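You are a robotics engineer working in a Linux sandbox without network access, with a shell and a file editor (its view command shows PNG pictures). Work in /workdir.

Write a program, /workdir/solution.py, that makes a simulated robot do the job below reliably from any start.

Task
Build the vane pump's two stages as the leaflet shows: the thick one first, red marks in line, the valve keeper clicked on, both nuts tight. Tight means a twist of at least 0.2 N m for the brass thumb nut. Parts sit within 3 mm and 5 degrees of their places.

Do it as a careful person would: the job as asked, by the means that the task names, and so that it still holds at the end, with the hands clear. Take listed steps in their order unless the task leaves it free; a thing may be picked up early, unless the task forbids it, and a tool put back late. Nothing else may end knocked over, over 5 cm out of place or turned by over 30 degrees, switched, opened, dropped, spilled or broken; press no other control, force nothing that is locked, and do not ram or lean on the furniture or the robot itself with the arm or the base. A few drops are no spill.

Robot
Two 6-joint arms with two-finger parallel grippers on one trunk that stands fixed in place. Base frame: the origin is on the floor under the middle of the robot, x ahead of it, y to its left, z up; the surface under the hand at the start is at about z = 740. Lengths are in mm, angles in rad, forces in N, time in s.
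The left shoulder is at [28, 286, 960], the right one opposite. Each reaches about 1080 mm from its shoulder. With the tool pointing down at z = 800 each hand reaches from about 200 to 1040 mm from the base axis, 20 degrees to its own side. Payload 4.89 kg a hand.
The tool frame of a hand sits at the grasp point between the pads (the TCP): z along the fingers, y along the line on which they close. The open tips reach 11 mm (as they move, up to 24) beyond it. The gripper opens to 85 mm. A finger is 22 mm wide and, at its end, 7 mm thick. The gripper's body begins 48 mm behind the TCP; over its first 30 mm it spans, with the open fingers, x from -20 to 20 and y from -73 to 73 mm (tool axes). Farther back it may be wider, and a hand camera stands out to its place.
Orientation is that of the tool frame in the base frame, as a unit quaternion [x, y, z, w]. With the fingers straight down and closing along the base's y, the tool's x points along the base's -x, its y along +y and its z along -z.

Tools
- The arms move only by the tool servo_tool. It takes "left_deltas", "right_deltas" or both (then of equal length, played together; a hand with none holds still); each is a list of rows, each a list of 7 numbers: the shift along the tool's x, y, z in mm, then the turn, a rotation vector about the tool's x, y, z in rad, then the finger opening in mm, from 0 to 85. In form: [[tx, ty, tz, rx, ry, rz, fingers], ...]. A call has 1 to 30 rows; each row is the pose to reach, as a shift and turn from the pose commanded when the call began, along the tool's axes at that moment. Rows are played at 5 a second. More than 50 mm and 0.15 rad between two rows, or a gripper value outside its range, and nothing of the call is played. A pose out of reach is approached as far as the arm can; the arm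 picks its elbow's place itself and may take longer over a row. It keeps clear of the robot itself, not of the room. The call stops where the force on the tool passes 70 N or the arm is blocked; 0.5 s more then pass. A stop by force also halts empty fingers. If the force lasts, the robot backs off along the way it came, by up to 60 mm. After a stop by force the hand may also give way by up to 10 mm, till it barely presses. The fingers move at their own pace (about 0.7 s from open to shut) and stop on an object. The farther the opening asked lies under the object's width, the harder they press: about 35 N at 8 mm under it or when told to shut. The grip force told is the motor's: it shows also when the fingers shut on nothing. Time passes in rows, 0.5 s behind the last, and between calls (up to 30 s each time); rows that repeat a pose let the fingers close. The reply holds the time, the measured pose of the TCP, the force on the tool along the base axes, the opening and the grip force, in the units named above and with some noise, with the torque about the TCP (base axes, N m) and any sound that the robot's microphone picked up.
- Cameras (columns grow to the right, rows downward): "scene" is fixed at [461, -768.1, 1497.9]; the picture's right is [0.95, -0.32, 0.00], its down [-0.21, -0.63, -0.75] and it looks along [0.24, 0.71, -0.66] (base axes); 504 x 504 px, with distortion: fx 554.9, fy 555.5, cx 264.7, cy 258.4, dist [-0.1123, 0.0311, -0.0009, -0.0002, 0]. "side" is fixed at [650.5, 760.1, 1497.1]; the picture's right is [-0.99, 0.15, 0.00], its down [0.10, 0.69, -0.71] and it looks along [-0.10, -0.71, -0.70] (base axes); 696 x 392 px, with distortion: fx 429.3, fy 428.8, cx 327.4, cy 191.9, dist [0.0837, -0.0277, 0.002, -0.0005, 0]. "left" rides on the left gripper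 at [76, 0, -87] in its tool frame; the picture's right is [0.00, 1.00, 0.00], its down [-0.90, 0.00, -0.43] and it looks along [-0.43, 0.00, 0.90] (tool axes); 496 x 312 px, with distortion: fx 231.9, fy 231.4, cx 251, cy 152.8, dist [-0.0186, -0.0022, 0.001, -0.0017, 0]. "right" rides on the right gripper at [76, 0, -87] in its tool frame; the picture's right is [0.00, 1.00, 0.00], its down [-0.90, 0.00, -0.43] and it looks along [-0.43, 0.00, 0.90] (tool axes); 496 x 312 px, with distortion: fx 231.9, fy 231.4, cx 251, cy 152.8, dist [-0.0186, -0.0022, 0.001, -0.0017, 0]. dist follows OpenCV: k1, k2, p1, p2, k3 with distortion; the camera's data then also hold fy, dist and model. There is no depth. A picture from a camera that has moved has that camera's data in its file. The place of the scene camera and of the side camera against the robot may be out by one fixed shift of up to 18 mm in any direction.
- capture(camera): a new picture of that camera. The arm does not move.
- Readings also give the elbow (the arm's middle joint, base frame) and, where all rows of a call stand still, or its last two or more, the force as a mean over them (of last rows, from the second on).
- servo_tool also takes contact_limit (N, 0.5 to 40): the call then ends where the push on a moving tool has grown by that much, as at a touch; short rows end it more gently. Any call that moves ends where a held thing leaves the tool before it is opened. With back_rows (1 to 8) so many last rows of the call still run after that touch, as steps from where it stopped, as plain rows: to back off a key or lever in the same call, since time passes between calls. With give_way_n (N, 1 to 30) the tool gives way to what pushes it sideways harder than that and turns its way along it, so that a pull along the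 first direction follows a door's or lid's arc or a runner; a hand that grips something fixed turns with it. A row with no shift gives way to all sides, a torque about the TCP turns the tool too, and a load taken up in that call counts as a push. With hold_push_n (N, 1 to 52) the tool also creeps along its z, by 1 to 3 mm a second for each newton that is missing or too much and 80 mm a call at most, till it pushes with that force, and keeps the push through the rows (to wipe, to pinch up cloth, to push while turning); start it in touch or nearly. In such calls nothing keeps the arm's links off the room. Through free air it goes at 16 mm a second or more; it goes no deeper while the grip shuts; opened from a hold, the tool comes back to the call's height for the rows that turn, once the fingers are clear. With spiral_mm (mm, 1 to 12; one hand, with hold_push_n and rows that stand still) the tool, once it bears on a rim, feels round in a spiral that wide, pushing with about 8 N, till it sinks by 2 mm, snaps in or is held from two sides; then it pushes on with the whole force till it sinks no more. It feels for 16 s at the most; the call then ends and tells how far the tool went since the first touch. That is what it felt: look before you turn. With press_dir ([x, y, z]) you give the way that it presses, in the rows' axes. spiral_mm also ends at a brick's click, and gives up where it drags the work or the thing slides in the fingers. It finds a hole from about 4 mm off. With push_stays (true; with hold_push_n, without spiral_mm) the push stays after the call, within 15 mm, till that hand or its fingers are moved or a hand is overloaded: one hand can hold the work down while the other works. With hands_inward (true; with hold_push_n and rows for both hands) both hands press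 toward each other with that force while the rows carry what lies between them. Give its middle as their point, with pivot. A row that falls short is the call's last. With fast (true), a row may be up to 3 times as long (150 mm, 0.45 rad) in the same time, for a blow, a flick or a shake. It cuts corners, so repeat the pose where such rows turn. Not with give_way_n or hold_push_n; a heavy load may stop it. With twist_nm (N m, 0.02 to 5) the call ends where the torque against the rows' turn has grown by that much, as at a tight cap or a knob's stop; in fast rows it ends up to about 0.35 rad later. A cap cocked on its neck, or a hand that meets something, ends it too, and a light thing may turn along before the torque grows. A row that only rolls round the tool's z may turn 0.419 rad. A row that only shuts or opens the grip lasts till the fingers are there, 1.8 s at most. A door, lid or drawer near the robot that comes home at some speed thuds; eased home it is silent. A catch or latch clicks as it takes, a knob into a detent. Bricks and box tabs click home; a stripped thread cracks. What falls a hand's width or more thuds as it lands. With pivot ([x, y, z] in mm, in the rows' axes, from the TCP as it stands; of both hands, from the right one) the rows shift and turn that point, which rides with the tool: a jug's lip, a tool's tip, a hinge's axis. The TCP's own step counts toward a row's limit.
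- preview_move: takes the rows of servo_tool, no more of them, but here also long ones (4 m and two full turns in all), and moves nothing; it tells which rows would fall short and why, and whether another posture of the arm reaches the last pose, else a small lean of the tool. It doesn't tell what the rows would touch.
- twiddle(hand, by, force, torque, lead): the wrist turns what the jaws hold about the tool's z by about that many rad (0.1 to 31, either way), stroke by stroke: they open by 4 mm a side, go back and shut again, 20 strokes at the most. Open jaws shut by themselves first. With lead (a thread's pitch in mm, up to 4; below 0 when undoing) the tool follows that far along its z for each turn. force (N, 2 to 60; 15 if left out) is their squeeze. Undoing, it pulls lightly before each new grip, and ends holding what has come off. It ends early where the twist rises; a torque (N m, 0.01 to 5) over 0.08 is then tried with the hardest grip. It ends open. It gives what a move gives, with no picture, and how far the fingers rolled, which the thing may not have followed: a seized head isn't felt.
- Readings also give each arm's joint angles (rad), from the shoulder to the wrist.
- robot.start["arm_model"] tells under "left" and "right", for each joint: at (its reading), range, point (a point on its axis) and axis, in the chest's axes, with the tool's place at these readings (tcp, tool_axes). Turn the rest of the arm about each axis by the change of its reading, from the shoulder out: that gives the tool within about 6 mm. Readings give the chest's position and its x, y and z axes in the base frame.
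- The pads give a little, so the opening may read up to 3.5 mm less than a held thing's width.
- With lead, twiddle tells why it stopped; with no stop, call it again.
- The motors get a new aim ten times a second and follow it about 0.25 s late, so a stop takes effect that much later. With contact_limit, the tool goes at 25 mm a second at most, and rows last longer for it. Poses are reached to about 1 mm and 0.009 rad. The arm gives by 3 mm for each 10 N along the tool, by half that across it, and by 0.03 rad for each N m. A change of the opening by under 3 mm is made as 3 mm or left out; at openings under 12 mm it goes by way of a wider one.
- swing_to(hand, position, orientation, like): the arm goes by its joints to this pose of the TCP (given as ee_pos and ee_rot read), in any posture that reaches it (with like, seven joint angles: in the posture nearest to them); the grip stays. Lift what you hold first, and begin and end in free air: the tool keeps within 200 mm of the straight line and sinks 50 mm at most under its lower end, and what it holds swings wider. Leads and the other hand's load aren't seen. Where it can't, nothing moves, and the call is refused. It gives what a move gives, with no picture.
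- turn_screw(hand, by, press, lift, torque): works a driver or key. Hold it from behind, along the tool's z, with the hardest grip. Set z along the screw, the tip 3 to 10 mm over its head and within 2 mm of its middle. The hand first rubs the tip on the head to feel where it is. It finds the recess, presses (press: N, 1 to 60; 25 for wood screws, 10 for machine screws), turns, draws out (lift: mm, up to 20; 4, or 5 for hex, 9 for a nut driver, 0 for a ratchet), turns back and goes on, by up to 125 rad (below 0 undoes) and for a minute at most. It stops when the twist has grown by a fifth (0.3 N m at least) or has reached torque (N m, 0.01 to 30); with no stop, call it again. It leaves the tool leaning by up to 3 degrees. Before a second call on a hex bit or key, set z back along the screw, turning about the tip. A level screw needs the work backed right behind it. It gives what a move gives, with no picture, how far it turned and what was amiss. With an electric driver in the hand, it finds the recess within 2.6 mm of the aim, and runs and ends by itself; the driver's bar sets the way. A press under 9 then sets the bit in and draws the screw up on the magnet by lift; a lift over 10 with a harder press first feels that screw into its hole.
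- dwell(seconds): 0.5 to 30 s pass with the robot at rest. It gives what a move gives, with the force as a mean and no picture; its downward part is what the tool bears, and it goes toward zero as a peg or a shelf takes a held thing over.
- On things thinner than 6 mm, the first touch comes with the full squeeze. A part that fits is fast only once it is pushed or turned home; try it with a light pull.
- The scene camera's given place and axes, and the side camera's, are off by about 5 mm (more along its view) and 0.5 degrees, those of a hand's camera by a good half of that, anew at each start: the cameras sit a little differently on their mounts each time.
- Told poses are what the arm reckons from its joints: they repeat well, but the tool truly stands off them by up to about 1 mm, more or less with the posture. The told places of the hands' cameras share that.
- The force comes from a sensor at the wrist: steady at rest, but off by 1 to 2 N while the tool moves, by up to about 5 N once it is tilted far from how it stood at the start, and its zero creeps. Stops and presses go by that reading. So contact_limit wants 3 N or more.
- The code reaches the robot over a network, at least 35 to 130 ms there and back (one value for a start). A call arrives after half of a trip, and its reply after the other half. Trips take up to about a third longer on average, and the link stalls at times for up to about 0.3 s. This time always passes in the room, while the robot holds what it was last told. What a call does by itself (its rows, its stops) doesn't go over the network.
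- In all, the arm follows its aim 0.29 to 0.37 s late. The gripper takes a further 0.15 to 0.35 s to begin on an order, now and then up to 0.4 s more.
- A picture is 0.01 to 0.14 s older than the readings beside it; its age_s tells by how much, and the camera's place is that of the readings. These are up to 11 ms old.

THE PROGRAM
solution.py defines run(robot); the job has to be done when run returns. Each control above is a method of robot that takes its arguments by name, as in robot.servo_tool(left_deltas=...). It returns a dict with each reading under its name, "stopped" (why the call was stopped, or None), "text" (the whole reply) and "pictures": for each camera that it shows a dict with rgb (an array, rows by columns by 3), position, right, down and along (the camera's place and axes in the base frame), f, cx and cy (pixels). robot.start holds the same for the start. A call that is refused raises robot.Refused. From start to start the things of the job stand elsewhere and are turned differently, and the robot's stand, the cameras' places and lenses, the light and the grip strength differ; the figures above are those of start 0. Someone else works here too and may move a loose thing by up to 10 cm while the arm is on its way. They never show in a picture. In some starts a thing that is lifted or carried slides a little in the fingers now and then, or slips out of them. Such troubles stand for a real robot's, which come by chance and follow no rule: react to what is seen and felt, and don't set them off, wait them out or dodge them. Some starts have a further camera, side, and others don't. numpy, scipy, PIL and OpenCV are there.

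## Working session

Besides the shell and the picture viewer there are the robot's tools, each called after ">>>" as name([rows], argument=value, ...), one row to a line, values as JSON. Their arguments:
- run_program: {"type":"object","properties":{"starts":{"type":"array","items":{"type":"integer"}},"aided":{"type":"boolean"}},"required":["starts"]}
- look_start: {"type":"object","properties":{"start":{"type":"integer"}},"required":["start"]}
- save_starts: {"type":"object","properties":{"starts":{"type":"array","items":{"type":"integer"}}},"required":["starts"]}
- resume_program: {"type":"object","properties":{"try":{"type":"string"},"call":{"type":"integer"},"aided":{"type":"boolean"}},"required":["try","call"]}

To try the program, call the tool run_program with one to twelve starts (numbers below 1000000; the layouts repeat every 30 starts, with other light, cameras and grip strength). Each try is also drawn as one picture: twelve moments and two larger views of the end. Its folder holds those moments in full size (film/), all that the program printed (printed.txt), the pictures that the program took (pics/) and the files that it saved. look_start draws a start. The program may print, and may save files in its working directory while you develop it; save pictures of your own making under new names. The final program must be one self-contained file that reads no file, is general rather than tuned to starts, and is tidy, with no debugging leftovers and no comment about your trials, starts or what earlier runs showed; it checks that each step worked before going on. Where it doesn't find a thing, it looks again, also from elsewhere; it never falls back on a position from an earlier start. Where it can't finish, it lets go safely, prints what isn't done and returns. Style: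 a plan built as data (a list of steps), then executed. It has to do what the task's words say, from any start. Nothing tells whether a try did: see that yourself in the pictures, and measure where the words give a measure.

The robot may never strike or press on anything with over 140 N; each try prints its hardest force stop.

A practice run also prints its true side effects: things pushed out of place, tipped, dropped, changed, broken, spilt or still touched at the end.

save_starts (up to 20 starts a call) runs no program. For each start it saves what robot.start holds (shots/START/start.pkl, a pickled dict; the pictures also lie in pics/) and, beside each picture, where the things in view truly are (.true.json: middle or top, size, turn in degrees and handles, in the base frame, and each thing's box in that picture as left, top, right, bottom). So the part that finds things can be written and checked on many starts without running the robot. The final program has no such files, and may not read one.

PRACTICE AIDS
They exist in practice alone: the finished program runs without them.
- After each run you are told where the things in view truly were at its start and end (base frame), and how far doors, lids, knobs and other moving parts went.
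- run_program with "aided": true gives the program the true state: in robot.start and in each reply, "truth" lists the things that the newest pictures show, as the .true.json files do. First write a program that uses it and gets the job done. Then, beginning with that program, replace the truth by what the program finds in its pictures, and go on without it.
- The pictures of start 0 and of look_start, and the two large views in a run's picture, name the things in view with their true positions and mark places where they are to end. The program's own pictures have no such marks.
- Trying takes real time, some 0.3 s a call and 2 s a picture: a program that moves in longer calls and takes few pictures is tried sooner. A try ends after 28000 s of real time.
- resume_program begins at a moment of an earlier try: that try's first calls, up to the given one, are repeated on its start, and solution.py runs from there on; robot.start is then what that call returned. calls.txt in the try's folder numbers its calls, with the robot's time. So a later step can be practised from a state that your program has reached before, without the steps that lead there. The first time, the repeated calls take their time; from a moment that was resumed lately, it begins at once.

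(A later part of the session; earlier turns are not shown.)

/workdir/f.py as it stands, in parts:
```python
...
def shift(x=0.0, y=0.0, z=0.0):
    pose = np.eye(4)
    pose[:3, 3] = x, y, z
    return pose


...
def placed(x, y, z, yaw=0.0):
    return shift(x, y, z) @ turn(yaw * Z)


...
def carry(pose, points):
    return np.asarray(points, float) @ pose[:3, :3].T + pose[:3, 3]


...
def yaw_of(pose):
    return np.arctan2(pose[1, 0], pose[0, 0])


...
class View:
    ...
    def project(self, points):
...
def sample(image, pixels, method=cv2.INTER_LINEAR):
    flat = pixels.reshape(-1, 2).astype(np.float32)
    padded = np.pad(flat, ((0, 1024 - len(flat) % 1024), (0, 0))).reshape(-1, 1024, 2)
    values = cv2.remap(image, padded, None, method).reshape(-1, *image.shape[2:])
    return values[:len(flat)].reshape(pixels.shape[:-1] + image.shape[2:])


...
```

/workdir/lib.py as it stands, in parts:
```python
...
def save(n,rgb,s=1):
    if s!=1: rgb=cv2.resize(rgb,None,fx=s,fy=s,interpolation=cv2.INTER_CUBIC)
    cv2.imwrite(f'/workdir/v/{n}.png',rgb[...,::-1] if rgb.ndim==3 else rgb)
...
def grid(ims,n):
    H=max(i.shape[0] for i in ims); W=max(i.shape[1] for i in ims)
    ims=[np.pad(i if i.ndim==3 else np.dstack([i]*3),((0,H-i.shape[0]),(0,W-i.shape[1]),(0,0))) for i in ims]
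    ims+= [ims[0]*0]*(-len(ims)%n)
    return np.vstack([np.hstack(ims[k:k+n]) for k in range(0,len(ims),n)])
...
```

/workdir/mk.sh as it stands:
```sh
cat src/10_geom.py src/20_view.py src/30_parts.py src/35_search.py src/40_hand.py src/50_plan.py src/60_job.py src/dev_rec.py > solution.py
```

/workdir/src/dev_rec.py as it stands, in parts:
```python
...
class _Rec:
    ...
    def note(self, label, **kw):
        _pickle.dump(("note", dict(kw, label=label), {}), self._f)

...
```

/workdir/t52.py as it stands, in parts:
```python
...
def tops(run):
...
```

```bash
cd /workdir; sed -n 291,700p src/60_job.py
```

```text
class Hold(NamedTuple):
    """A way to move a part: the tool in the part's frame, the width gripped, the part's pose before and after."""
    cost: float
    hand: Hand
    tool: np.ndarray
    width: float
    start: np.ndarray
    end: np.ndarray
    to_seat: bool = False


NO_HOLD = Hold(np.inf, None, None, None, None, None)
SPARE, AWKWARD = 8, 30


def pinch(tips, lean, width):
    """The tool's pose with its finger tips at a point, leaning about y; the camera is on the side of -x."""
    return shift(*tips) @ turn(lean * Y) @ DOWN @ shift(0, 0, -tip_reach(width))


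def pinch_frames(part):
    """Frames on the part whose y is a line that the fingers can close along, and whose z points up."""
    x, y, z = part.body.pose[:3, :3].T
    if part.kind.shape.round and (abs(z[2]) < 0.95 or not part.kind.period):
        x = unit(np.cross(z, Z)) if abs(z[2]) < 0.999 else x
        axes = [turn(spin * z)[:3, :3] @ x for spin in np.arange(6) * np.pi / 6] if abs(z[2]) > 0.95 else [x, z]
    else:
        axes = [x, y, z]
    for axis in (sign * axis for axis in axes if abs(axis[2]) < 0.55 for sign in (1, -1)):
        ahead = unit(np.cross(axis, Z))
        frame = facing(ahead, np.cross(ahead, axis))
        skin = carry(inv(frame), part.body.skin)
        if np.ptp(skin[:, 1]) < 70:
            yield frame @ shift(*(skin.min(0) + skin.max(0)) / 2)


def bite(skin, up, lean, aside, tipping):
    """The finger tips' best place on a part, and how far the pads then reach over it.

    The part's skin and the way up are given in a pinch frame. The tips clear the floor, also once the part is tipped about y.
    """
    half = skin[:, 1].max()
    touched = skin[abs(skin[:, 1]) > half - 0.8] * (1, 0, 1)
    patch = touched.min(0) + np.ptp(touched, axis=0) * np.mgrid[0:1:5j, 0:1, 0:1:5j].reshape(3, -1).T
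    across, _, back = turn(lean * Y)[:3, :3].T
    steps = np.mgrid[-24:24:0.4, 0:1, -8:24:0.4].reshape(3, -1).T
    tips = patch.mean(0) + aside * X - 3 * back + steps
    depth = np.minimum(11 - abs((patch - tips[:, None]) @ across), (patch - tips[:, None]) @ back).max(1)
    for way, margin in ((up, 0.4), (carry(turn(-tipping * Y), Z), -0.6)):
        lowest = tips @ way - 11 * abs(across @ way) - (half + 7) * abs(way[1])
        depth[lowest < (skin @ way).min() + margin] = -99
    best = np.argmax(depth.clip(None, 5) - 0.1 * norm(steps, axis=1))
    return tips[best], depth[best]


class Planner(Lookout):
    """Chooses the hand and the grip."""

    def __init__(self, robot):
        super().__init__(robot)
        self.misses = []

    def effort(self, hand, pose, width, others):
        """How little a tool pose is to be liked: it is tight, twists the wrist, points the camera outward or has failed."""
        posture = hand.posture(pose)
        if not (hand.reaches(pose) and hand.reaches(raised(pose, 60))):
            return np.inf
        shut = Body(jaws(round(width)), pose)
        gap = min(Body(gripper(round(width + SPARE)), pose).gap(others, 12), shut.gap(others, 12),
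                  min(body.distance(posture.joints, 80) for body in (self.pump, self.leaflet)) - 60)
        tight = max(0, 0.4 - min(gap, shut.skin[:, 2].min() - TABLE))
        if tight > 3:
            return np.inf
        outward = pose[:2, 0] @ unit(pose[:2, 3] - (400, self.pump.pose[1, 3]))
        missed = sum(np.less(apart(pose, miss), (5, 0.15)).all() for miss in self.misses)
        return (12 - gap) * 0.3 + 30 * tight + abs(posture.roll) ** 3 / 15 + 0.5 * outward + 20 * missed

    def hand_cost(self, hand, place):
        return 0.02 * max(0, -hand.sign * (place[1] - self.pump.pose[1, 3])) + (hand is not self.busy)

    def plan_fitting(self, part, step):
        """The best hold that takes an upright part straight to its seat."""
        kind, grip, others = part.kind, GRIPS[part.kind], self.obstacles(but=part)
        starts = [part.body.pose @ spin for spin in kind.turns]
        seats = [self.pump.pose @ shift(*step.seat) @ spin for spin in kind.turns]
        asides = (0, 10, -10, 22, -22) if kind.shape.radius > 40 else (0,)
        ways = sorted((25 * abs(lean) + 0.4 * abs(aside) + 4 * higher + self.hand_cost(hand, part.body.middle), lean, aside, higher, index, flip)
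                      for lean in (0, 0.2, -0.2, 0.4, -0.4) for aside in asides for higher in (0, 1, 2)
                      for index, hand in enumerate(self.hands) for flip in (0, np.pi)[:1 + bool(kind.period)])
        best = NO_HOLD
        for cost, lean, aside, higher, index, flip in ways:
            if cost >= min(best.cost, 25):
                break
            hand, tips = self.hands[index], grip.tips + higher + 11 * abs(np.sin(lean))
            if tips - 11 * abs(np.sin(lean)) + max(0, 11 - kind.shape.solids[0].a) * abs(np.sin(lean)) > kind.shape.solids[0].z1 - 2:
                continue
            tool = shift(grip.aside + aside, 0, tips) @ turn((grip.lean + lean) * Y) @ turn(flip * Z) @ pinch((0, 0, 0), 0, grip.width)
            taking = [self.effort(hand, pose @ tool, grip.width, others) for pose in starts]
            if cost + min(taking) >= best.cost:
                continue
            leaving = [self.effort(hand, raised(pose, step.short) @ tool, grip.width, self.fixtures)
                       if hand.reaches(raised(pose @ tool, STUD_TOP + 12 - step.seat[2])) else np.inf for pose in seats]
            hold = Hold(cost + min(taking) + min(leaving), hand, tool, grip.width, starts[np.argmin(taking)], seats[np.argmin(leaving)], True)
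            best = min(best, hold, key=lambda hold: hold.cost)
        return best

    def plan_righting(self, part):
        """The best hold that brings a part into the open and, by a quarter turn at most, nearer to standing upright."""
        others, holds = self.obstacles(but=part), []
        for frame in pinch_frames(part):
            local = Body(part.kind.shape, inv(frame) @ part.body.pose)
            width, needed = np.ptp(local.skin[:, 1]), -np.arctan2(local.pose[0, 2], local.pose[2, 2])
            needed = needed % np.pi if part.kind.reversible else (needed + 2.6) % (2 * np.pi) - 2.6
            if abs(local.pose[1, 2]) > 0.9:
                needed = np.pi / 2 * (part.kind.shape.radius > 40)
            ways = [(lean, aside, 0, 8 * abs(lean) + 0.2 * abs(aside)) for lean in (0, 0.4, -0.4) for aside in (0, 7, -7, 14, -14)]
            if needed > 0.2:
                tipping = min(needed, np.pi / 2)
                ways += [(more - tipping / 3, 0, tipping, 10 * abs(more) - 5) for more in (0, 0.16, -0.16)]
            for lean, aside, tipping, cost in ways:
                tips, depth = bite(local.skin, frame[2, :3], lean, aside, tipping)
                pose, end = frame @ pinch(tips, lean, width), turn(tipping * Y) @ local.pose
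                cost += 35 * (1 - (abs(end[2, 2]) if part.kind.reversible else end[2, 2])) + 6 * max(0, 4.2 - depth) ** 2
                holds += [Hold(cost + self.hand_cost(hand, frame[:3, 3]) + self.effort(hand, pose, width, others), hand,
                               inv(part.body.pose) @ pose, width, part.body.pose, end) for hand in self.hands]
        best = min(holds, key=lambda hold: hold.cost, default=NO_HOLD)
        if best.cost == np.inf:
            return best
        return best._replace(end=self.free_place(best.hand, Body(part.kind.shape, best.end), best.tool, best.width, others, part.body.middle))

    def free_place(self, hand, body, tool, width, others, near):
        """A pose on the open table at which the hand can set a body down that is held and turned like this."""
        level = shift(*-body.middle[:2], TABLE - body.skin[:, 2].min()) @ body.pose
        spots = [self.pump.pose[:3, 3] + (ahead, aside, 0) for ahead in range(-200, 101, 30) for aside in range(-390, 331, 30)]
        size = norm(body.skin - body.middle, axis=1).max()
        rooms = [min(other.distance(spot + np.outer((3, 10), Z), 200) for other in others) - size for spot in spots]
        costs = [0.02 * norm((spot - near)[:2]) + 0.3 * max(0, 45 - room) + self.hand_cost(hand, spot) for spot, room in zip(spots, rooms)]
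        best, least = None, np.inf
        for index in np.argsort(costs)[:25]:
            for yaw in np.arange(12) * np.pi / 6 if costs[index] < least else ():
                pose = placed(*spots[index][:2], 0, yaw) @ level
                heading = hand.posture(pose @ tool).heading
                cost = costs[index] + self.effort(hand, pose @ tool, width, others) + 4 * abs((pose @ tool)[:2, 2] @ (np.cos(heading), np.sin(heading)))
                if cost < least:
                    best, least = pose, cost
        if best is None:
            raise Stuck("no free place is within reach")
        return best

    def plan(self, part, step):
        ready = part.body.pose[2, 2] > 0.7 and (not part.kind.marked or self.read_mark(part))
        hold = self.plan_fitting(part, step) if ready else NO_HOLD
        if hold.cost > AWKWARD:
            righting = self.plan_righting(part)
            hold = righting if righting.cost + 15 < hold.cost else hold
        log(*told(hold))
        return hold

    def in_the_way(self, part, hold):
        """A loose neighbour that hems a part in and is itself much easier to take, or None."""
        near = (other for other in self.stock if other is not part and hold.cost > 2 * AWKWARD and part.body.gap([other.body]) < 20)
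        return next((other for other in near if self.plan_righting(other).cost + AWKWARD < hold.cost), None)


# ---------------------------------------------------------------- building

class Builder(Planner):
    """Carries out the steps."""

    def pick_up(self, part, hold):
        """Takes the part, if it is still where it was seen. Tells whether it is in the fingers."""
        hand, kind, goal = hold.hand, part.kind, hold.start @ hold.tool
        up = unit(np.cross(np.cross(goal[:3, 1], Z), goal[:3, 1]))
        over = part.body.skin[:, 2].max() - Body(jaws(round(hold.width)), goal).skin[:, 2].min()
        to_floor, over = over > np.ptp(part.body.skin[:, 2]) - 1, min(over, 15)
        if not self.travel(hand, shift(*up * (over + 28)) @ goal, hold.width + SPARE):
            self.misses.append(goal)
            return False
        self.robot.note("hover", name=kind.name, pose=hold.start)
        seen = judge([hand.look()], kind, Body(kind.shape, hold.start), self.fixtures, freedom((3 * X, 3 * Y)), (5, 3, 2, 1.5, 1.5))
        log("hover", round(seen.merit, 2), seen.body.middle - part.body.middle)
        if seen.merit < min(0.35, 0.7 * part.merit) or apart(seen.body.pose, hold.start)[0] > 3.5:
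            self.misses.append(goal)
            return False
        planned, goal = goal, seen.body.pose @ hold.tool
        hand.move(shift(*up * (over + 4)) @ goal, rest=0)
        hand.move(raised(goal, -1.2 * to_floor), stride=5, contact_limit=4, rest=2)
        log("descent stopped" if apart(hand.pose, goal)[0] >= 2.5 else "descent", hand.place - goal[:3, 3], hand.force)
        if apart(hand.pose, goal)[0] < 2.5:
            hand.grip(hold.width - 9)
            log("grip", hand.opening, "dz", round(hand.place[2] - goal[2, 3], 1), hand.reply[hand.side + "_finger_force"], hand.force)
        if not hand.asked + 2 < hand.opening < hold.width + 3:
            self.misses.append(planned)
            hand.grip(hold.width + SPARE)
            hand.move(shift(*up * (over + 10)) @ hand.pose)
            return False
        held = inv(hold.tool)
        held[[0, 2], 3] = (inv(hand.pose) @ seen.body.pose)[[0, 2], 3]
        hand.held = Body(kind.shape, held)
        self.stock.remove(part)
        hand.move(raised(hand.pose, 25), stride=10, rest=2)
        self.gauge(hand, kind)
        return True

    def gauge(self, hand, kind):
        """Sees how the part sits in the fingers."""
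        self.robot.note("held", name=kind.name, H=hand.held.pose)
        views = [hand.look()]
        x, y, z = hand.pose[:3, :3].T
        body = refine(views, Body(kind.shape, hand.pose @ hand.held.pose), freedom((x, 0.2 * y, 1.5 * Z), (0.02 * y, 0.005 * z)),
                      self.fixtures, (6, 4, 3, 2, 1.5, 1.5))
        held = inv(hand.pose) @ body.pose
        log("gauge", held[:3, 3] - hand.held.pose[:3, 3], np.degrees(turn_of(held @ inv(hand.held.pose))), round(match(views, body, self.fixtures), 2), truth_of(hand, kind, body))
        hand.held = Body(kind.shape, held)

    def put_down(self, hand, kind, pose):
        """Sets the held part on the table."""
        goal = pose @ inv(hand.held.pose)
        self.travel(hand, raised(goal, 14))
        hand.move(raised(goal, -3), stride=3, contact_limit=3.5)
        log("down", hand.place - goal[:3, 3], hand.force, hand.reply["stopped"])
        if kind.reversible and pose[2, 2] < -0.5:
            pose = pose @ shift(0, 0, kind.shape.height) @ DOWN
        self.stock.append(Part(kind, Body(kind.shape, pose), 0.5))
        self.let_go(hand)

    def set_aside(self, hand, kind):
        """Sets the held part down as it is, on the nearest free place."""
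        body = Body(kind.shape, hand.pose @ hand.held.pose)
        self.put_down(hand, kind, self.free_place(hand, body, inv(hand.held.pose), hand.opening, self.obstacles(), hand.place))

    def let_go(self, hand):
        hand.held = None
        hand.grip(hand.opening + SPARE)
        hand.move(raised(hand.pose, 32), stride=16)

    def insert(self, hand, step, seat):
        """Brings the held part down its guide. Tells whether it got there."""
        entry = step.entry - step.seat[2]
        for twist in (0, 0.012, -0.012, 0):
            target = seat @ turn(twist * Z)
            if not self.travel(hand, raised(target, STUD_TOP + 12 - step.seat[2]) @ inv(hand.held.pose)):
                return False
            self.gauge(hand, step.kind)
            goal = raised(target, step.short) @ inv(hand.held.pose)
            hand.move(raised(goal, entry - step.short + 4), stride=15)
            for _ in range(3):
                hand.move(raised(goal, 0 if step.short > 8 else -2), stride=4, contact_limit=6)
                left = hand.place[2] - goal[2, 3]
                log("lower", bool(hand.reply["stopped"]), hand.place - goal[:3, 3], hand.force, heard(hand))
                if left < 1.5:
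                    return True
                hand.play([hand.pose] * 3, hold_push_n=10, spiral_mm=3, press_dir=(-hand.pose[2, :3]).tolist())
                log("spiral", hand.place - goal[:3, 3], hand.force, (hand.reply["stopped"] or "")[28:70])
                if hand.place[2] - goal[2, 3] < 1.5:
                    return True
                if hand.place[2] - goal[2, 3] > left - 1.5:
                    break
                goal = at_height(hand.pose, goal[2, 3])
        return False

    def sits(self, kind, seat, play=3):
        """Whether the part is seen on its seat, and no more than play over it."""
        self.robot.note("placed", name=kind.name, pose=seat)
        views = []
        for count, stands in ((2, HIGH_STANDS), (3, LOW_STANDS)):
            views += self.look_at(Body(kind.shape, seat), count, stands)
            seen = max((judge(views, kind, Body(kind.shape, raised(seat, height)), self.fixtures, freedom((X, Y, 2 * Z)), most=5)
                        for height in (0, 4, 8, 12)), key=lambda seen: seen.merit)
            off = seen.body.pose[:3, 3] - seat[:3, 3]
            log("placed", len(views), off, round(seen.merit, 2), truth_of(None, kind, Body(kind.shape, seat)))
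            if seen.merit > 0.25 and norm(off[:2]) < 3 and abs(off[2]) < play:
                return True
        return False

    def poise(self, kind, seat, tips, width, opening):
        """Brings the better hand over a round part on the pump. Returns it and its pose for working straight down."""
        ways = [(hand, seat @ spin @ pinch(tips * Z, 0, width)) for hand in self.hands for spin in kind.alike]
        ways.sort(key=lambda way: self.hand_cost(way[0], seat[:3, 3]) + self.effort(*way, width, self.fixtures))
        for hand, goal in ways[:4]:
            if self.travel(hand, raised(goal, 40), opening):
                return hand, goal
        raise Stuck(f"no hand got over the {kind.name}")

    def click(self, step, seat):
        """Presses the keeper home with the shut fingers."""
        hand, goal = self.poise(step.kind, seat, step.kind.shape.height, 0, 0)
        hand.move(raised(goal, 12), stride=15, rest=2)
        hand.move(raised(goal, -2), stride=3, contact_limit=4)
        clicked = any("snap" in hand.play([hand.pose] * 6, hold_push_n=force)["text"] for force in (30, 36, 44))
        log("press", clicked, hand.place - goal[:3, 3])
        hand.move(raised(hand.pose, 30), stride=10)
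        if not clicked:
            raise Stuck("the valve keeper did not click")

    def twist(self, hand, by, torque):
        """Turns the nut between the fingers by that much at most. Tells whether the torque was reached."""
        reply = hand.read(self.robot.twiddle(hand=hand.side, by=by, lead=PITCH, torque=torque))
        hand.asked = min(hand.opening, 85)
        log("twiddle", torque, reply["fingers rolled"], reply["stopped"], hand.place, heard(hand))
        return "torque" in (reply["stopped"] or "")

    def tighten(self, step, seat):
        """Runs the nut down its stud until it is tight, and a little more to be safe."""
        grip = GRIPS[step.kind]
        hand, goal = self.poise(step.kind, seat, grip.tips + step.short, grip.width, grip.width + 10)
        hand.move(raised(goal, 20), stride=10, rest=2)
        hand.move(goal, stride=5, contact_limit=8)
        tight = any(self.twist(hand, 31, TIGHT) for _ in range(8))
        if tight:
            self.twist(hand, 1, FIRM)
        hand.move(raised(hand.pose, 32), stride=16)
        if not (tight and self.sits(step.kind, seat)):
            raise Stuck("a thumb nut did not get tight")

    def attempt(self, part, hold, step):
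        """Moves a part as planned. Tells whether it is then on its seat; if it is lost, it is looked for."""
        hand, kind = hold.hand, part.kind
        try:
            if not self.pick_up(part, hold):
                return False
            if not hold.to_seat:
                self.put_down(hand, kind, hold.end)
                return False
            if not self.insert(hand, step, hold.end):
                self.set_aside(hand, kind)
                return False
        except Slipped:
            self.blanks = []
            log("SLIPPED", hand.place)
        over_seat = hold.to_seat and norm((hand.place - hold.end[:3, 3])[:2]) < 45
        self.let_go(hand)
        if over_seat and self.sits(kind, raised(hold.end, step.short if step.finish else 0), 5):
            return True
        if not self.inspect(part):
            self.seek(kind)
        return False

    def fit(self, step):
        """Brings a part to its seat. One that has moved, fallen or slipped is found and taken anew."""
        self.blanks, self.misses = [], []
        for _ in range(20):
            part = self.find(step.kind)
            hold = self.plan(part, step)
            if neighbour := self.in_the_way(part, hold):
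                log("IN THE WAY", neighbour.kind.name)
                part = self.inspect(neighbour)
                if part is None:
                    continue
                hold = self.plan_righting(part)
            if hold.cost == np.inf or sum(norm(miss[:2, 3] - part.body.middle[:2]) < 45 for miss in self.misses) > 4:
                log("NO HOLD")
                self.misses = []
                self.stock.remove(part)
                self.blanks.append(part.body.middle)
            elif self.attempt(part, hold, step):
                break
        else:
            raise Stuck(f"the {step.kind.name} did not go in")
        if step.finish:
            getattr(self, step.finish)(step, hold.end)
        self.fitted.append(Body(step.kind.shape, hold.end))
        self.stock = [part for part in self.stock if self.wanted(part.kind)]

    def withdraw(self):
        """Sets down what a hand still holds and takes both hands away."""
        for hand in self.hands:
            with suppress(Stuck, Slipped, self.robot.Refused):
                if hand.held:
                    self.set_aside(hand, PLAN[len(self.fitted)].kind)
            with suppress(Slipped, self.robot.Refused):
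                self.park(hand)


def run(robot):
    builder = Builder(robot)
    try:
        builder.get_ready()
        for step in PLAN:
            log("=====", step.kind.name, "call", robot.n)
            builder.fit(step)
        print("The pump is built.")
    except (Stuck, robot.Refused) as trouble:
        print(f"Stopped: {trouble}. Not fitted: {', '.join(step.kind.name for step in PLAN[len(builder.fitted):])}.")
    builder.withdraw()
```

```bash
cd /workdir; cat src/dev_rec.py src/x_sq2.py t52.py cal.py
```

```text
# ---- development recorder
import pickle as _pickle


class _Rec:
    def __init__(self, robot):
        self._r, self.start, self.Refused, self.n = robot, robot.start, robot.Refused, 0
        self._f = open("rec.pkl", "wb")
        self._put("start", {}, robot.start)

    def _put(self, name, kw, reply):
        r = dict(reply)
        r["pictures"] = {k: dict(p, rgb=cv2.imencode(".png", p["rgb"])[1]) for k, p in reply.get("pictures", {}).items()}
        _pickle.dump((name, kw, r), self._f)
        self._f.flush()

    def note(self, label, **kw):
        _pickle.dump(("note", dict(kw, label=label), {}), self._f)

    def __getattr__(self, name):
        fn = getattr(self._r, name)

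        def call(**kw):
            reply = fn(**kw)
            self.n += 1
            if 'truth' in reply: _last['truth'] = reply['truth']
            if name == 'servo_tool' and ((reply['stopped'] and 'contact_limit' not in kw and 'hold_push_n' not in kw) or 'heard' in reply['text']): log('  !', self.n, reply['stopped'], [l for l in reply['text'].split('\n') if l.startswith('heard')])
            self._put(name, kw, reply)
            return reply
        return call


_run = run


def run(robot):
    _run(_Rec(robot))


_logf = open("log.txt", "w")


def log(*a):
    def nice(x):
        if isinstance(x, np.ndarray): return np.round(x, 1).tolist()
        if isinstance(x, (list, tuple)): return [nice(y) for y in x]
        return float(x) if isinstance(x, np.floating) else x
    print(*[nice(x) for x in a], file=_logf, flush=True)


def tilt_of(body):
    return round(float(np.degrees(np.arccos(np.clip(body.pose[2, 2], -1, 1)))))


def truth_all(kind):
    return "TRUE", [(t["centre"], t["tilt"]) for t in _last.get("truth") or [] if kind.name in t["name"]]


def heard(hand):
    return [l for l in hand.reply["text"].split("\n") if l.startswith("heard")]


def truth_of(hand, kind, body):
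    r = _last.get("truth") or []
    r = [t for t in r if kind.name.split()[-1] in t["name"]]
    if not r:
        return ""
    mid = carry(body.pose, [0, 0, kind.shape.height / 2])
    t = min(r, key=lambda t: norm(t["centre"] - mid))
    return f"TRUE {np.round(t['centre'] - mid, 1).tolist()} yaw {round(float(np.degrees(wrap(np.radians(t['yaw']) - yaw_of(body.pose)))))} tilt {t['tilt']}"


_last = {}


def told(hold):
    if hold.cost == np.inf:
        return ["hold none"]
    return ["hold", hold.hand.side, round(hold.cost, 1), "seat" if hold.to_seat else ("to", hold.end[:3, 3], round(hold.end[2, 2], 1)), "width", round(hold.width, 1), "tool", hold.tool[:3, 3], hold.tool[:3, 2].round(2).tolist()]


_read = Hand.read


def _reading(self, reply, aim=None):
    self.reply, self.force = reply, np.array(reply.get(f"{self.side}_mean force", reply[f"{self.side}_ft_force"]))
    return _read(self, reply, aim)


Hand.read = _reading


def run(robot):
    robot = _Rec(robot)
    pump = PUMP_POSE
    hands = [Hand(robot, s) for s in ("left", "right")]
    for h in hands:
        h.mount, h.frame = map(np.array, CAL[h.side]); h.read(robot.start)
    hand = min(hands, key=lambda h: norm(h.place[:2] - pump[:2, 3]))
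    axis = pump @ placed(0, SHAFT_Y, TOP - 1, np.pi / 2)
    def state():
        for height in HEIGHTS:
            hand.move(axis @ shift(76, 0, height - 87) @ DOWN, opening=85, rest=2)
            robot.note("top", top=TOP, height=height)
            hand.look()
        T = [t for t in _last["truth"] if abs(t["centre"][2] - 740 - (TOP - 9 - 4 * (TOP < 60))) < 2.5 and "stator" not in t["name"]]
        return [int((t["yaw"]) % 180 - 90) for t in sorted(T, key=lambda t: t["centre"][1])]
    OPEN = 21
    goal = axis @ pinch((0, 0, 0), LEAN, OPEN) @ shift(11 * np.sign(LEAN))
    high = axis @ shift(76, 0, 138 + 30 - TOP) @ DOWN
    hand.move(at_height(hand.pose, 740 + 230), at_height(high, 740 + 230))
    now = state()
    rng = np.random.default_rng(SEED)
    for n in range(ROUNDS):
        press = PRESS[rng.integers(len(PRESS))]
        worst = max(now, key=abs)
        sign = -np.sign(worst) if abs(worst) > 2 else rng.choice([-1, 1])
        strokes = ACTS[rng.integers(len(ACTS))]
        hand.move(high, at_height(goal, 740 + 165), raised(goal, 6), opening=OPEN, rest=2)
        hand.move(raised(goal, -2), stride=2, contact_limit=3)
        z = hand.place[2] - goal[2, 3]
        base = at_height(goal, hand.place[2] - press)
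        hand.move(*[p for kind, d in strokes for p in [shift(d * sign) @ base if kind == "s" else nudged(base, np.r_[0, 0, 0, 0, 0, d * sign], axis[:3, 3])] * 3], rest=1)
        hand.move(raised(hand.pose, 8), at_height(goal, 740 + 165), high, rest=0)
        new = state()
        log(now, press, [(k, d * sign) for k, d in strokes], "z %.1f" % z, new)
        now = new

import sys,numpy as np, solution as S, cv2, runpy
from dev import *
def tops(run):
    M=runpy.run_path(f'runs/{run}/solution.py'); R=load(run); H={s:S.Hand(Fake(R[0][2]),s) for s in('left','right')}
    for h in H.values(): h.mount,h.frame=map(np.array,M['CAL'][h.side]); h.opening=85
    note=None; out=[]
    for n,kw,r in R[1:]:
        if n=='note': note=kw
        elif n=='capture':
            v=S.View(H[kw['camera']],r['pictures'][kw['camera']]); v.note=note; top=note['top']
            T=[t for t in r['truth'] if abs(t['centre'][2]-740-(top-9-4*(top<60)))<2.5 and 'stator' not in t['name']]
            v.true=[int(t['yaw']%180-90) for t in sorted(T,key=lambda t:t['centre'][1])]; v.pump=M['PUMP_POSE']; out.append(v)
    return out
if __name__=='__main__':
    ims=[]
    for run in sys.argv[1:]:
      for v in tops(run)[:6]:
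        im=overlay(v,[],100,4,ctr=v.project(S.carry(v.pump,(0,3.5,v.note['top']))),gain=np.clip(120/np.median(v.rgb),1,2.5)); cv2.putText(im,f"{v.note['height']} {v.true}",(2,12),0,.45,(255,255,0),1); ims.append(im)
    save('film',grid(ims,3))
import sys
from dev import *
job,V=views_of(sys.argv[1])
print("\nCAL =",{h.side:(h.mount.tolist(),h.frame.tolist()) for h in job.hands},"\nPUMP_POSE = np.array(",job.pump.pose.tolist(),")")
```

```bash
cd /workdir; sh mk.sh; cat dev.py; for r in runs/03[1-8]_start*; do echo $r $(grep -c '"top"' $r/solution.py) $(grep -E '^TOP, LEAN' $r/solution.py | cut -c1-140) $(wc -l < $r/log.txt); done
```

```text
import pickle, cv2, numpy as np, glob
from lib import grid, save
def load(run):
    run=(glob.glob(f'/workdir/runs/{run}')+glob.glob(f'/workdir/runs/{run}*'))[0]; out=[]
    with open(run+'/rec.pkl','rb') as f:
        while True:
            try: n,kw,r=pickle.load(f)
            except (EOFError,pickle.UnpicklingError): break
            for p in r.get('pictures',{}).values(): p['rgb']=cv2.imdecode(p['rgb'],1)
            out.append((n,kw,r))
    return out
class Fake:
    def __init__(s,start): s.start=start
def overlay(v,bodies,size=110,s=3,ctr=None,others=(),gain=1):
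    im=cv2.resize(np.clip(v.rgb*float(gain),0,255).astype(np.uint8),None,fx=s,fy=s,interpolation=cv2.INTER_CUBIC)
    for b,col in zip(bodies,[(255,0,0),(0,255,0),(0,255,255)]*20):
        for u,w in v.project(v.edges(b,others)[0]): cv2.circle(im,(int(((u+.5)*s-.5)*8),int(((w+.5)*s-.5)*8)),6,col,-1,cv2.LINE_AA,3)
    c=v.project(bodies[0].middle) if ctr is None else ctr
    return cv2.getRectSubPix(im,(int(size*s),int(size*s)),(float(c[0]*s),float(c[1]*s)))

def dataset(run):
    """hands, calibration views, survey views"""
    import solution as S
    R=load(run); st=R[0][2]
    H={s:S.Hand(Fake(st),s) for s in('left','right')}
    first=[S.View(H[s],st['pictures'][s]) for s in H]
    V={'calib':[],'survey':[]}; T={}; lab=None
    for n,kw,r in R[1:]:
        if n=='note': lab=kw['label']
        elif n=='capture': V.setdefault(lab,[]).append(S.View(H[kw['camera']],r['pictures'][kw['camera']]))
        elif n=='servo_tool':
            for h in H.values(): h.read(r)
        for t in r.get('truth',[]): T[(t['name'],tuple(t['centre']))]=t
    return H,first,V,list(T.values())

def surveys():
    C=pickle.load(open('/workdir/calib.pkl','rb'))
    for run in sorted({k[0] for k in C}):
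        H,first,V,T=dataset(run)
        for s,h in H.items(): h.mount,h.frame,pump=C[run,s]
        yield run,H,first,V,T,pump

def noted(run):
    """(note, view) pairs with the hands calibrated as in the run"""
    import solution as S
    R=load(run); H={s:S.Hand(Fake(R[0][2]),s) for s in('left','right')}
    out=[]; note=None; cal={'left':[],'right':[]}; job=S.Builder(Fake(R[0][2])); job.hands=list(H.values()); job.find_pump()
    for n,kw,r in R[1:]:
        if n=='note': note=kw
        elif n=='capture':
            h=H[kw['camera']]; v=S.View(h,r['pictures'][h.side]); v.truth=r.get('truth',[]); cal[h.side].append(v)
            if len(cal[h.side])==5:
                it=iter(cal[h.side]); job.look_from=lambda *a: next(it); job.calibrate(h,h.side=='right')
            if note: out.append((note,v)); note=None
        else:
            for h in H.values(): h.read(r)
    return job,out

def views_of(run):
    """job (calibrated as in the run) and every view, with its call number and truth"""
    import solution as S
    R=load(run); H={s:S.Hand(Fake(R[0][2]),s) for s in('left','right')}
    out=[]; note=None; cal={'left':[],'right':[]}; job=S.Builder(Fake(R[0][2])); job.hands=list(H.values()); job.find_pump(); k=0
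    for n,kw,r in R[1:]:
        if n=='note': note=kw; continue
        k+=1
        if n=='capture':
            h=H[kw['camera']]; v=S.View(h,r['pictures'][h.side]); v.truth=r.get('truth',[]); v.n=k; v.note=note; note=None; cal[h.side].append(v); out.append(v)
            if len(cal[h.side])==5:
                it=iter(cal[h.side]); job.look_from=lambda *a: next(it); job.calibrate(h,h.side=='right')
        else:
            for h in H.values(): h.read(r)
    return job,out

class _H: pass
def load_set(run):
    import solution as S
    D=pickle.load(open(f'/workdir/sets/{run}.pkl','rb')); H={}
    for s,(m,f) in D['hands'].items(): H[s]=_H(); H[s].mount,H[s].frame,H[s].side=m,f,s
    def un(p):
        v=S.View.__new__(S.View); v.__dict__.update(p); v.hand=H[p['side']]; v.rgb=cv2.imdecode(p['rgb'],1); return v
    for c in D['cases']: c['views']=[un(p) for p in c['views']]; c['kind']=[k for k in S.KINDS if k.name==c['name']][0]
    D['first']=[un(p) for p in D['first']]
    job=S.Builder.__new__(S.Builder); job.pump=S.Body(S.PUMP.shape,D['pump']); job.leaflet=S.Body(S.LEAFLET,D['leaflet'])
    job.holders=[S.Body(S.VANE_BLOCK.shape,p) for p in D['block']]; job.fitted=[]; job.stock=[]; job.blanks=[]; job.misses=[]
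    D['job']=job
    return D
def all_sets(pat):
    for f in sorted(glob.glob(f'/workdir/sets/{pat}*.pkl')): yield load_set(f.split('/')[-1][:-4])
def true_near(c,p,r=12):
    T=[t for t in c['truth'] if np.linalg.norm(np.array(t['centre'])-p)<r]
    return min(T,key=lambda t:np.linalg.norm(np.array(t['centre'])-p)) if T else None
runs/031_start0 0 53
runs/032_start0 0 52
runs/033_start0 0 115
runs/034_start0 0 110
runs/035_start0 0 156
runs/036_start42 0 0
runs/037_start42 0 0
runs/038_start42 1 TOP, LEAN, SEED, ROUNDS, HEIGHTS, PRESS = 82, -0.9, 1, 30, (170, 140, 118), (0.2, 0.7) 30
```

```bash
cd /workdir; cat runs/038_start42/log.txt; python3 - <<'E'
import t52, numpy as np, cv2, solution as S
from dev import *
V=t52.tops('038_start42')
ims=[]
for v in V[:18:1]:
    top=v.note['top']
    axis=v.pump@S.placed(0,3.5,top-1,0)
    g=np.dstack(np.mgrid[-14:14:0.1,-28:28:0.1]); pts=S.carry(axis,np.dstack([g[...,1],g[...,0],0*g[...,0]]))
    im=S.sample(v.rgb.astype(np.float32),v.project(pts),cv2.INTER_CUBIC).clip(0,255).astype(np.uint8).copy()
    cv2.putText(im,f"{v.note['height']} {v.true}",(2,12),0,.45,(255,255,0),1); ims.append(im)
save('film',grid(ims,3))
E
```

```text
[-7, 0, 0] 0.2 [['t', 0.27], ['t', -0.15]] z -0.2 [-7, -6, -1]
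[-7, -6, -1] 0.7 [['t', -0.27], ['t', 0.2]] z -0.4 [8, 6, 8]
[8, 6, 8] 0.2 [['t', -0.17]] z -0.2 [7, 5, 7]
[7, 5, 7] 0.7 [['t', 0.27], ['t', -0.2]] z -0.1 [-6, -6, -7]
[-6, -6, -7] 0.2 [['t', 0.22]] z -0.3 [-4, -5, -7]
[-4, -5, -7] 0.7 [['t', 0.27]] z -0.2 [-2, -1, -4]
[-2, -1, -4] 0.2 [['s', 3.5], ['s', -3.5], ['s', np.int64(0)]] z -0.3 [-1, 0, 0]
[-1, 0, 0] 0.2 [['t', -0.27], ['t', 0.15]] z -0.3 [-3, -3, -3]
[-3, -3, -3] 0.7 [['t', 0.17]] z -0.2 [-1, -1, -3]
[-1, -1, -3] 0.2 [['t', -0.27], ['t', 0.2]] z -0.1 [1, 1, 3]
[1, 1, 3] 0.7 [['t', 0.27], ['t', -0.2]] z -0.3 [-9, -6, -10]
[-9, -6, -10] 0.7 [['s', 3.5], ['s', -3.5], ['s', np.int64(0)]] z -0.3 [-6, -6, -8]
[-6, -6, -8] 0.2 [['t', 0.27]] z -0.2 [-1, 1, -5]
[-1, 1, -5] 0.7 [['t', 0.17]] z -0.3 [1, 2, -4]
[1, 2, -4] 0.2 [['t', 0.17]] z -0.1 [1, 2, -1]
[1, 2, -1] 0.2 [['t', 0.17]] z -0.5 [3, 2, 1]
[3, 2, 1] 0.2 [['t', -0.27]] z -0.2 [-1, 0, 1]
[-1, 0, 1] 0.7 [['t', -0.27], ['t', 0.15]] z -0.5 [7, 6, 7]
[7, 6, 7] 0.2 [['t', -0.17]] z -2.0 [5, 0, 3]
[5, 0, 3] 0.7 [['t', -0.17]] z -0.3 [0, 0, 2]
[0, 0, 2] 0.2 [['t', -0.27]] z -0.4 [-3, -5, -3]
[-3, -5, -3] 0.2 [['t', -0.27], ['t', 0.2]] z -0.3 [1, 5, 8]
[1, 5, 8] 0.7 [['t', 0.27], ['t', -0.2]] z -0.1 [-7, -6, -8]
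[-7, -6, -8] 0.2 [['s', 3.5], ['s', -3.5], ['s', np.int64(0)]] z -0.2 [-6, -3, -4]
[-6, -3, -4] 0.2 [['t', 0.27], ['t', -0.15]] z -0.4 [-6, -6, -4]
[-6, -6, -4] 0.7 [['t', 0.22]] z -0.2 [-5, -4, -4]
[-5, -4, -4] 0.7 [['t', 0.17]] z -0.5 [-4, 0, -2]
[-4, 0, -2] 0.2 [['t', -0.27], ['t', 0.2]] z -0.3 [1, 6, 6]
[1, 6, 6] 0.2 [['t', -0.27], ['t', 0.15]] z -2.0 [6, 6, 7]
[6, 6, 7] 0.2 [['t', -0.17]] z -0.4 [6, 4, 6]
```

View /workdir/v/film.png

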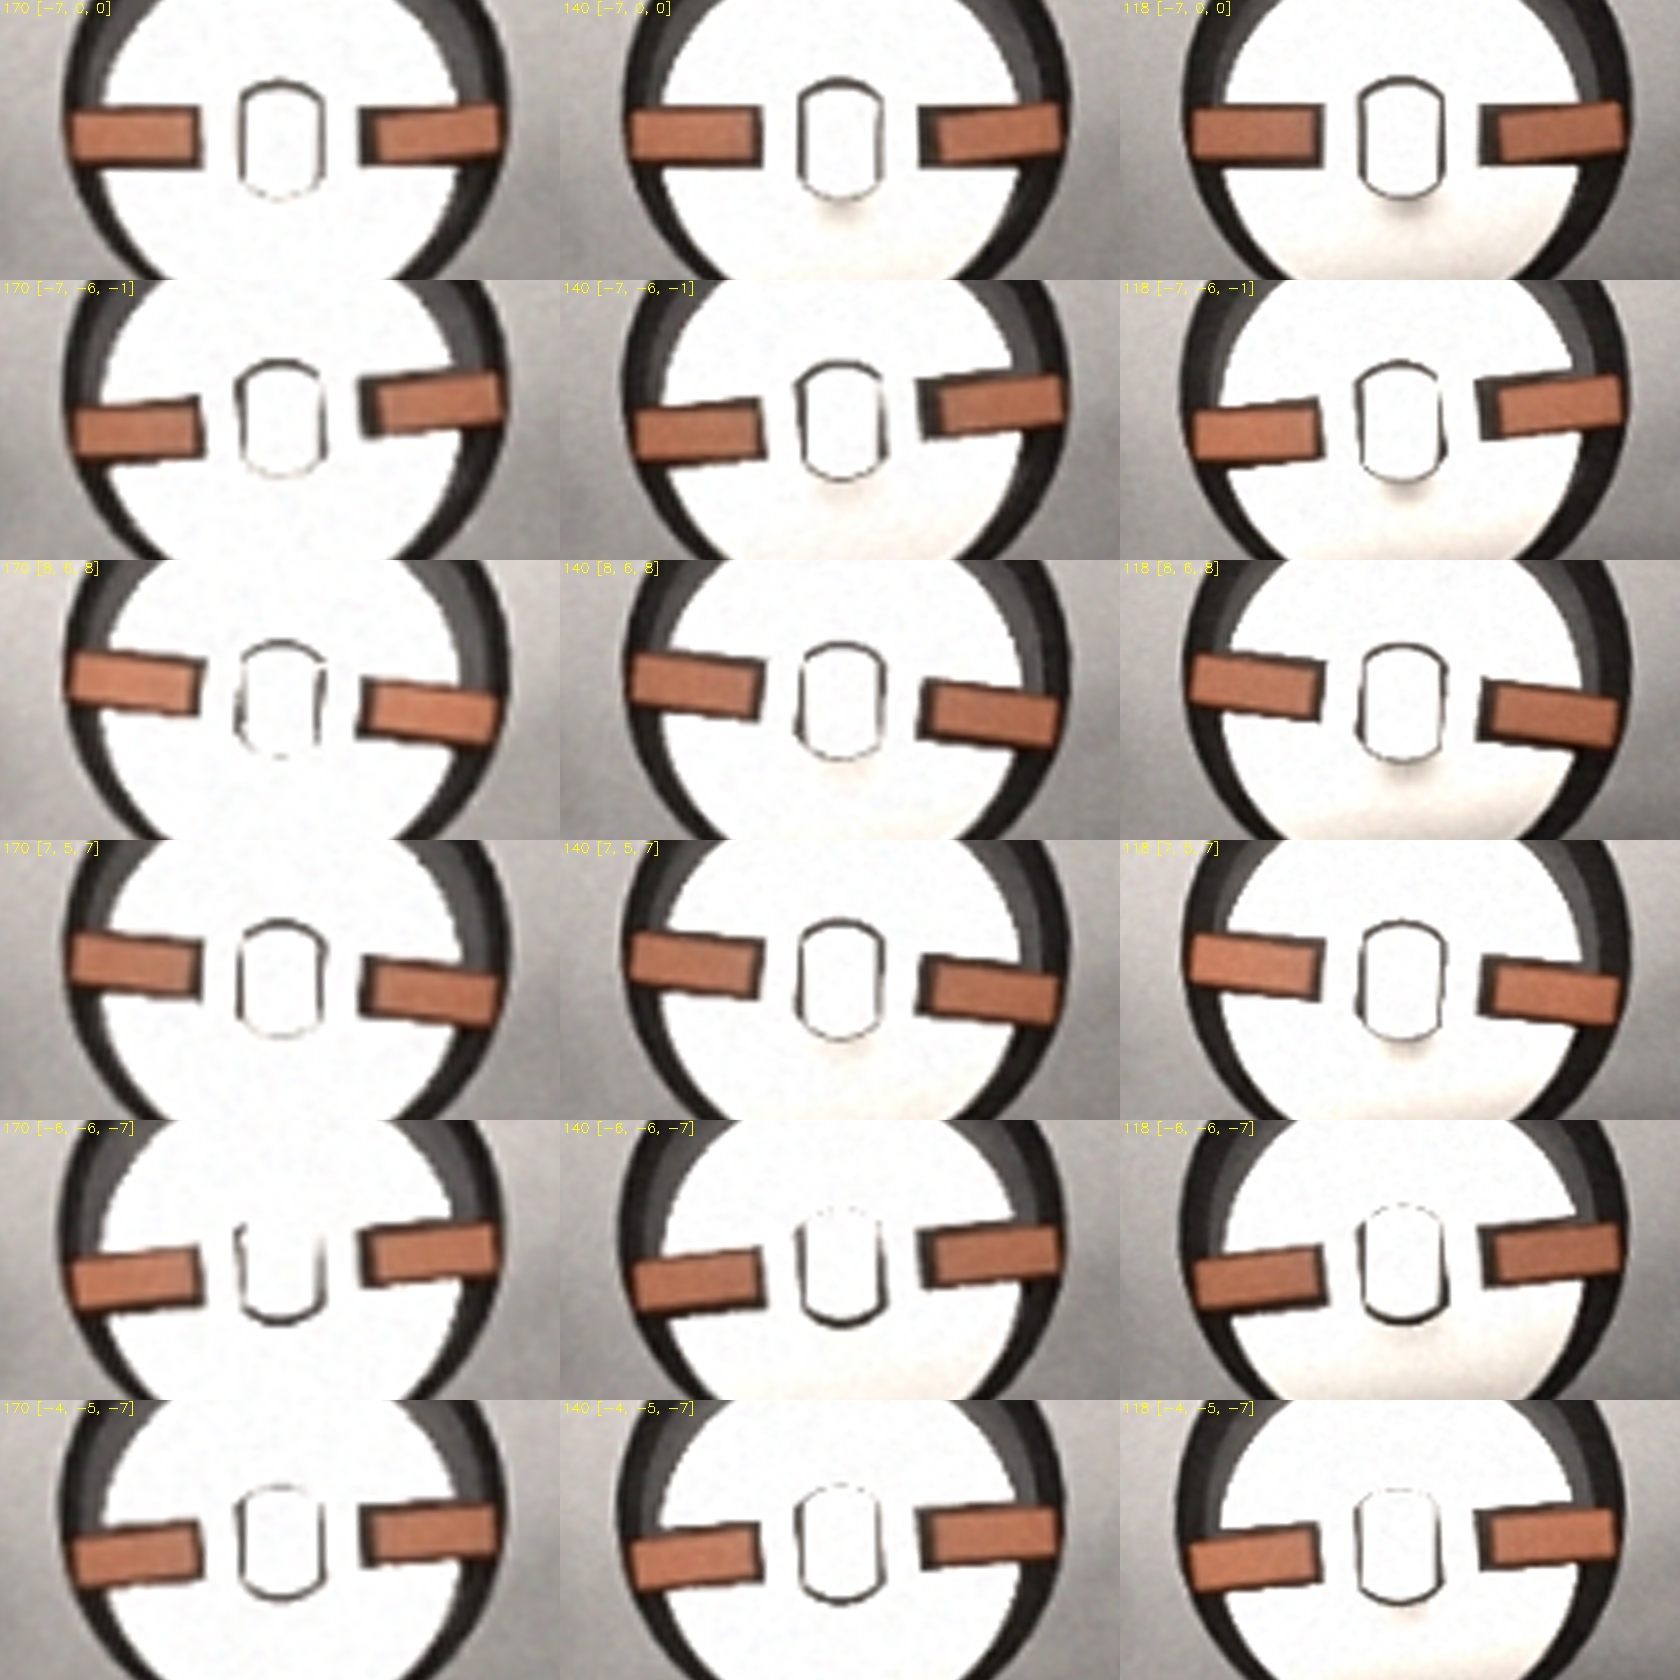

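```bash
cd /workdir; cat > t53.py <<'E'
import t52, numpy as np, cv2, solution as S, sys
from dev import *
def skew(view, seat, height, mode):
    grid=np.dstack(np.mgrid[-9:9:0.2,-7:7:0.2, height:height+1][...,0])
    rgb=S.sample(view.smooth if mode[1] else view.rgb.astype(np.float32),view.project(S.carry(seat,grid)),cv2.INTER_CUBIC)
    brown=rgb[...,0]-rgb[...,2] if mode[0]=='rb' else rgb[...,0]-rgb[...,1] if mode[0]=='rg' else 2*rgb[...,0]-rgb[...,1]-rgb[...,2]
    w=(brown/np.percentile(brown,90)-mode[2]).clip(0,mode[3])
    c=np.cov(grid[...,:2].reshape(-1,2).T,aweights=w.ravel())
    return np.degrees(0.5*np.arctan2(2*c[0,1],c[0,0]-c[1,1]))
V=t52.tops(sys.argv[1])
for h in (170,140,118):
  for mode in [(c,s,lo,sp) for c in ('rb','rg','r2') for s in (0,1) for lo,sp in ((.3,.4),(.2,.6),(.45,.2))]:
    E=[]
    for v in V:
        if v.note['height']!=h: continue
        top=v.note['top']
        seats=sorted([v.pump@S.shift(x,3.5,0) for x in (14.7,-14.7)],key=lambda p:p[1,3])
        E+=[(skew(v,s,top-1,mode),t) for s,t in zip(seats,v.true[::2])]
    E=np.array(E); d=E[:,0]-E[:,1]
    print(h,mode,'bias %.2f sd %.2f max %.1f slope %.2f'%(d.mean(),d.std(),abs(d).max(),np.polyfit(E[:,1],E[:,0],1)[0]))
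print(np.degrees(S.yaw_of(V[0].pump)))
E
python3 t53.py 038_start42
```

```text
170 ('rb', 0, 0.3, 0.4) bias -0.02 sd 0.77 max 1.7 slope 0.91
170 ('rb', 0, 0.2, 0.6) bias -0.03 sd 0.85 max 1.9 slope 0.91
170 ('rb', 0, 0.45, 0.2) bias -0.00 sd 0.73 max 1.6 slope 0.92
170 ('rb', 1, 0.3, 0.4) bias -0.03 sd 0.84 max 1.9 slope 0.90
170 ('rb', 1, 0.2, 0.6) bias -0.04 sd 0.90 max 1.9 slope 0.90
170 ('rb', 1, 0.45, 0.2) bias -0.02 sd 0.78 max 1.7 slope 0.91
170 ('rg', 0, 0.3, 0.4) bias 0.01 sd 0.72 max 1.6 slope 0.92
170 ('rg', 0, 0.2, 0.6) bias -0.00 sd 0.76 max 1.6 slope 0.92
170 ('rg', 0, 0.45, 0.2) bias 0.02 sd 0.71 max 1.5 slope 0.92
170 ('rg', 1, 0.3, 0.4) bias -0.01 sd 0.76 max 1.7 slope 0.91
170 ('rg', 1, 0.2, 0.6) bias -0.02 sd 0.80 max 1.7 slope 0.91
170 ('rg', 1, 0.45, 0.2) bias 0.01 sd 0.73 max 1.6 slope 0.91
170 ('r2', 0, 0.3, 0.4) bias -0.01 sd 0.74 max 1.6 slope 0.92
170 ('r2', 0, 0.2, 0.6) bias -0.02 sd 0.80 max 1.7 slope 0.91
170 ('r2', 0, 0.45, 0.2) bias 0.00 sd 0.71 max 1.5 slope 0.92
170 ('r2', 1, 0.3, 0.4) bias -0.02 sd 0.80 max 1.8 slope 0.91
170 ('r2', 1, 0.2, 0.6) bias -0.03 sd 0.85 max 1.8 slope 0.90
170 ('r2', 1, 0.45, 0.2) bias -0.01 sd 0.75 max 1.6 slope 0.91
140 ('rb', 0, 0.3, 0.4) bias 0.01 sd 0.61 max 1.7 slope 0.94
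140 ('rb', 0, 0.2, 0.6) bias 0.01 sd 0.66 max 1.6 slope 0.93
140 ('rb', 0, 0.45, 0.2) bias 0.01 sd 0.59 max 1.8 slope 0.95
140 ('rb', 1, 0.3, 0.4) bias 0.00 sd 0.66 max 1.7 slope 0.93
140 ('rb', 1, 0.2, 0.6) bias 0.00 sd 0.72 max 1.7 slope 0.92
140 ('rb', 1, 0.45, 0.2) bias -0.00 sd 0.62 max 1.8 slope 0.94
140 ('rg', 0, 0.3, 0.4) bias 0.02 sd 0.60 max 1.6 slope 0.94
140 ('rg', 0, 0.2, 0.6) bias 0.01 sd 0.64 max 1.6 slope 0.93
140 ('rg', 0, 0.45, 0.2) bias 0.01 sd 0.58 max 1.6 slope 0.95
140 ('rg', 1, 0.3, 0.4) bias 0.01 sd 0.64 max 1.6 slope 0.93
140 ('rg', 1, 0.2, 0.6) bias 0.00 sd 0.69 max 1.6 slope 0.92
140 ('rg', 1, 0.45, 0.2) bias -0.01 sd 0.61 max 1.7 slope 0.94
140 ('r2', 0, 0.3, 0.4) bias 0.01 sd 0.60 max 1.7 slope 0.94
140 ('r2', 0, 0.2, 0.6) bias 0.01 sd 0.65 max 1.6 slope 0.93
140 ('r2', 0, 0.45, 0.2) bias 0.01 sd 0.58 max 1.7 slope 0.95
140 ('r2', 1, 0.3, 0.4) bias 0.00 sd 0.65 max 1.6 slope 0.93
140 ('r2', 1, 0.2, 0.6) bias 0.00 sd 0.70 max 1.6 slope 0.92
140 ('r2', 1, 0.45, 0.2) bias -0.00 sd 0.61 max 1.7 slope 0.94
118 ('rb', 0, 0.3, 0.4) bias 0.01 sd 0.51 max 1.3 slope 0.96
118 ('rb', 0, 0.2, 0.6) bias 0.01 sd 0.56 max 1.4 slope 0.95
118 ('rb', 0, 0.45, 0.2) bias 0.01 sd 0.47 max 1.3 slope 0.97
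118 ('rb', 1, 0.3, 0.4) bias 0.01 sd 0.54 max 1.4 slope 0.95
118 ('rb', 1, 0.2, 0.6) bias 0.01 sd 0.60 max 1.4 slope 0.94
118 ('rb', 1, 0.45, 0.2) bias 0.01 sd 0.49 max 1.3 slope 0.96
118 ('rg', 0, 0.3, 0.4) bias 0.01 sd 0.46 max 1.2 slope 0.97
118 ('rg', 0, 0.2, 0.6) bias 0.01 sd 0.49 max 1.3 slope 0.96
118 ('rg', 0, 0.45, 0.2) bias 0.02 sd 0.44 max 1.1 slope 0.97
118 ('rg', 1, 0.3, 0.4) bias 0.01 sd 0.49 max 1.3 slope 0.96
118 ('rg', 1, 0.2, 0.6) bias 0.02 sd 0.53 max 1.4 slope 0.95
118 ('rg', 1, 0.45, 0.2) bias 0.02 sd 0.46 max 1.2 slope 0.96
118 ('r2', 0, 0.3, 0.4) bias 0.01 sd 0.48 max 1.3 slope 0.96
118 ('r2', 0, 0.2, 0.6) bias 0.01 sd 0.52 max 1.3 slope 0.95
118 ('r2', 0, 0.45, 0.2) bias 0.01 sd 0.45 max 1.2 slope 0.97
118 ('r2', 1, 0.3, 0.4) bias 0.01 sd 0.51 max 1.3 slope 0.95
118 ('r2', 1, 0.2, 0.6) bias 0.01 sd 0.56 max 1.3 slope 0.95
118 ('r2', 1, 0.45, 0.2) bias 0.01 sd 0.47 max 1.2 slope 0.96
-89.99408637673402
```

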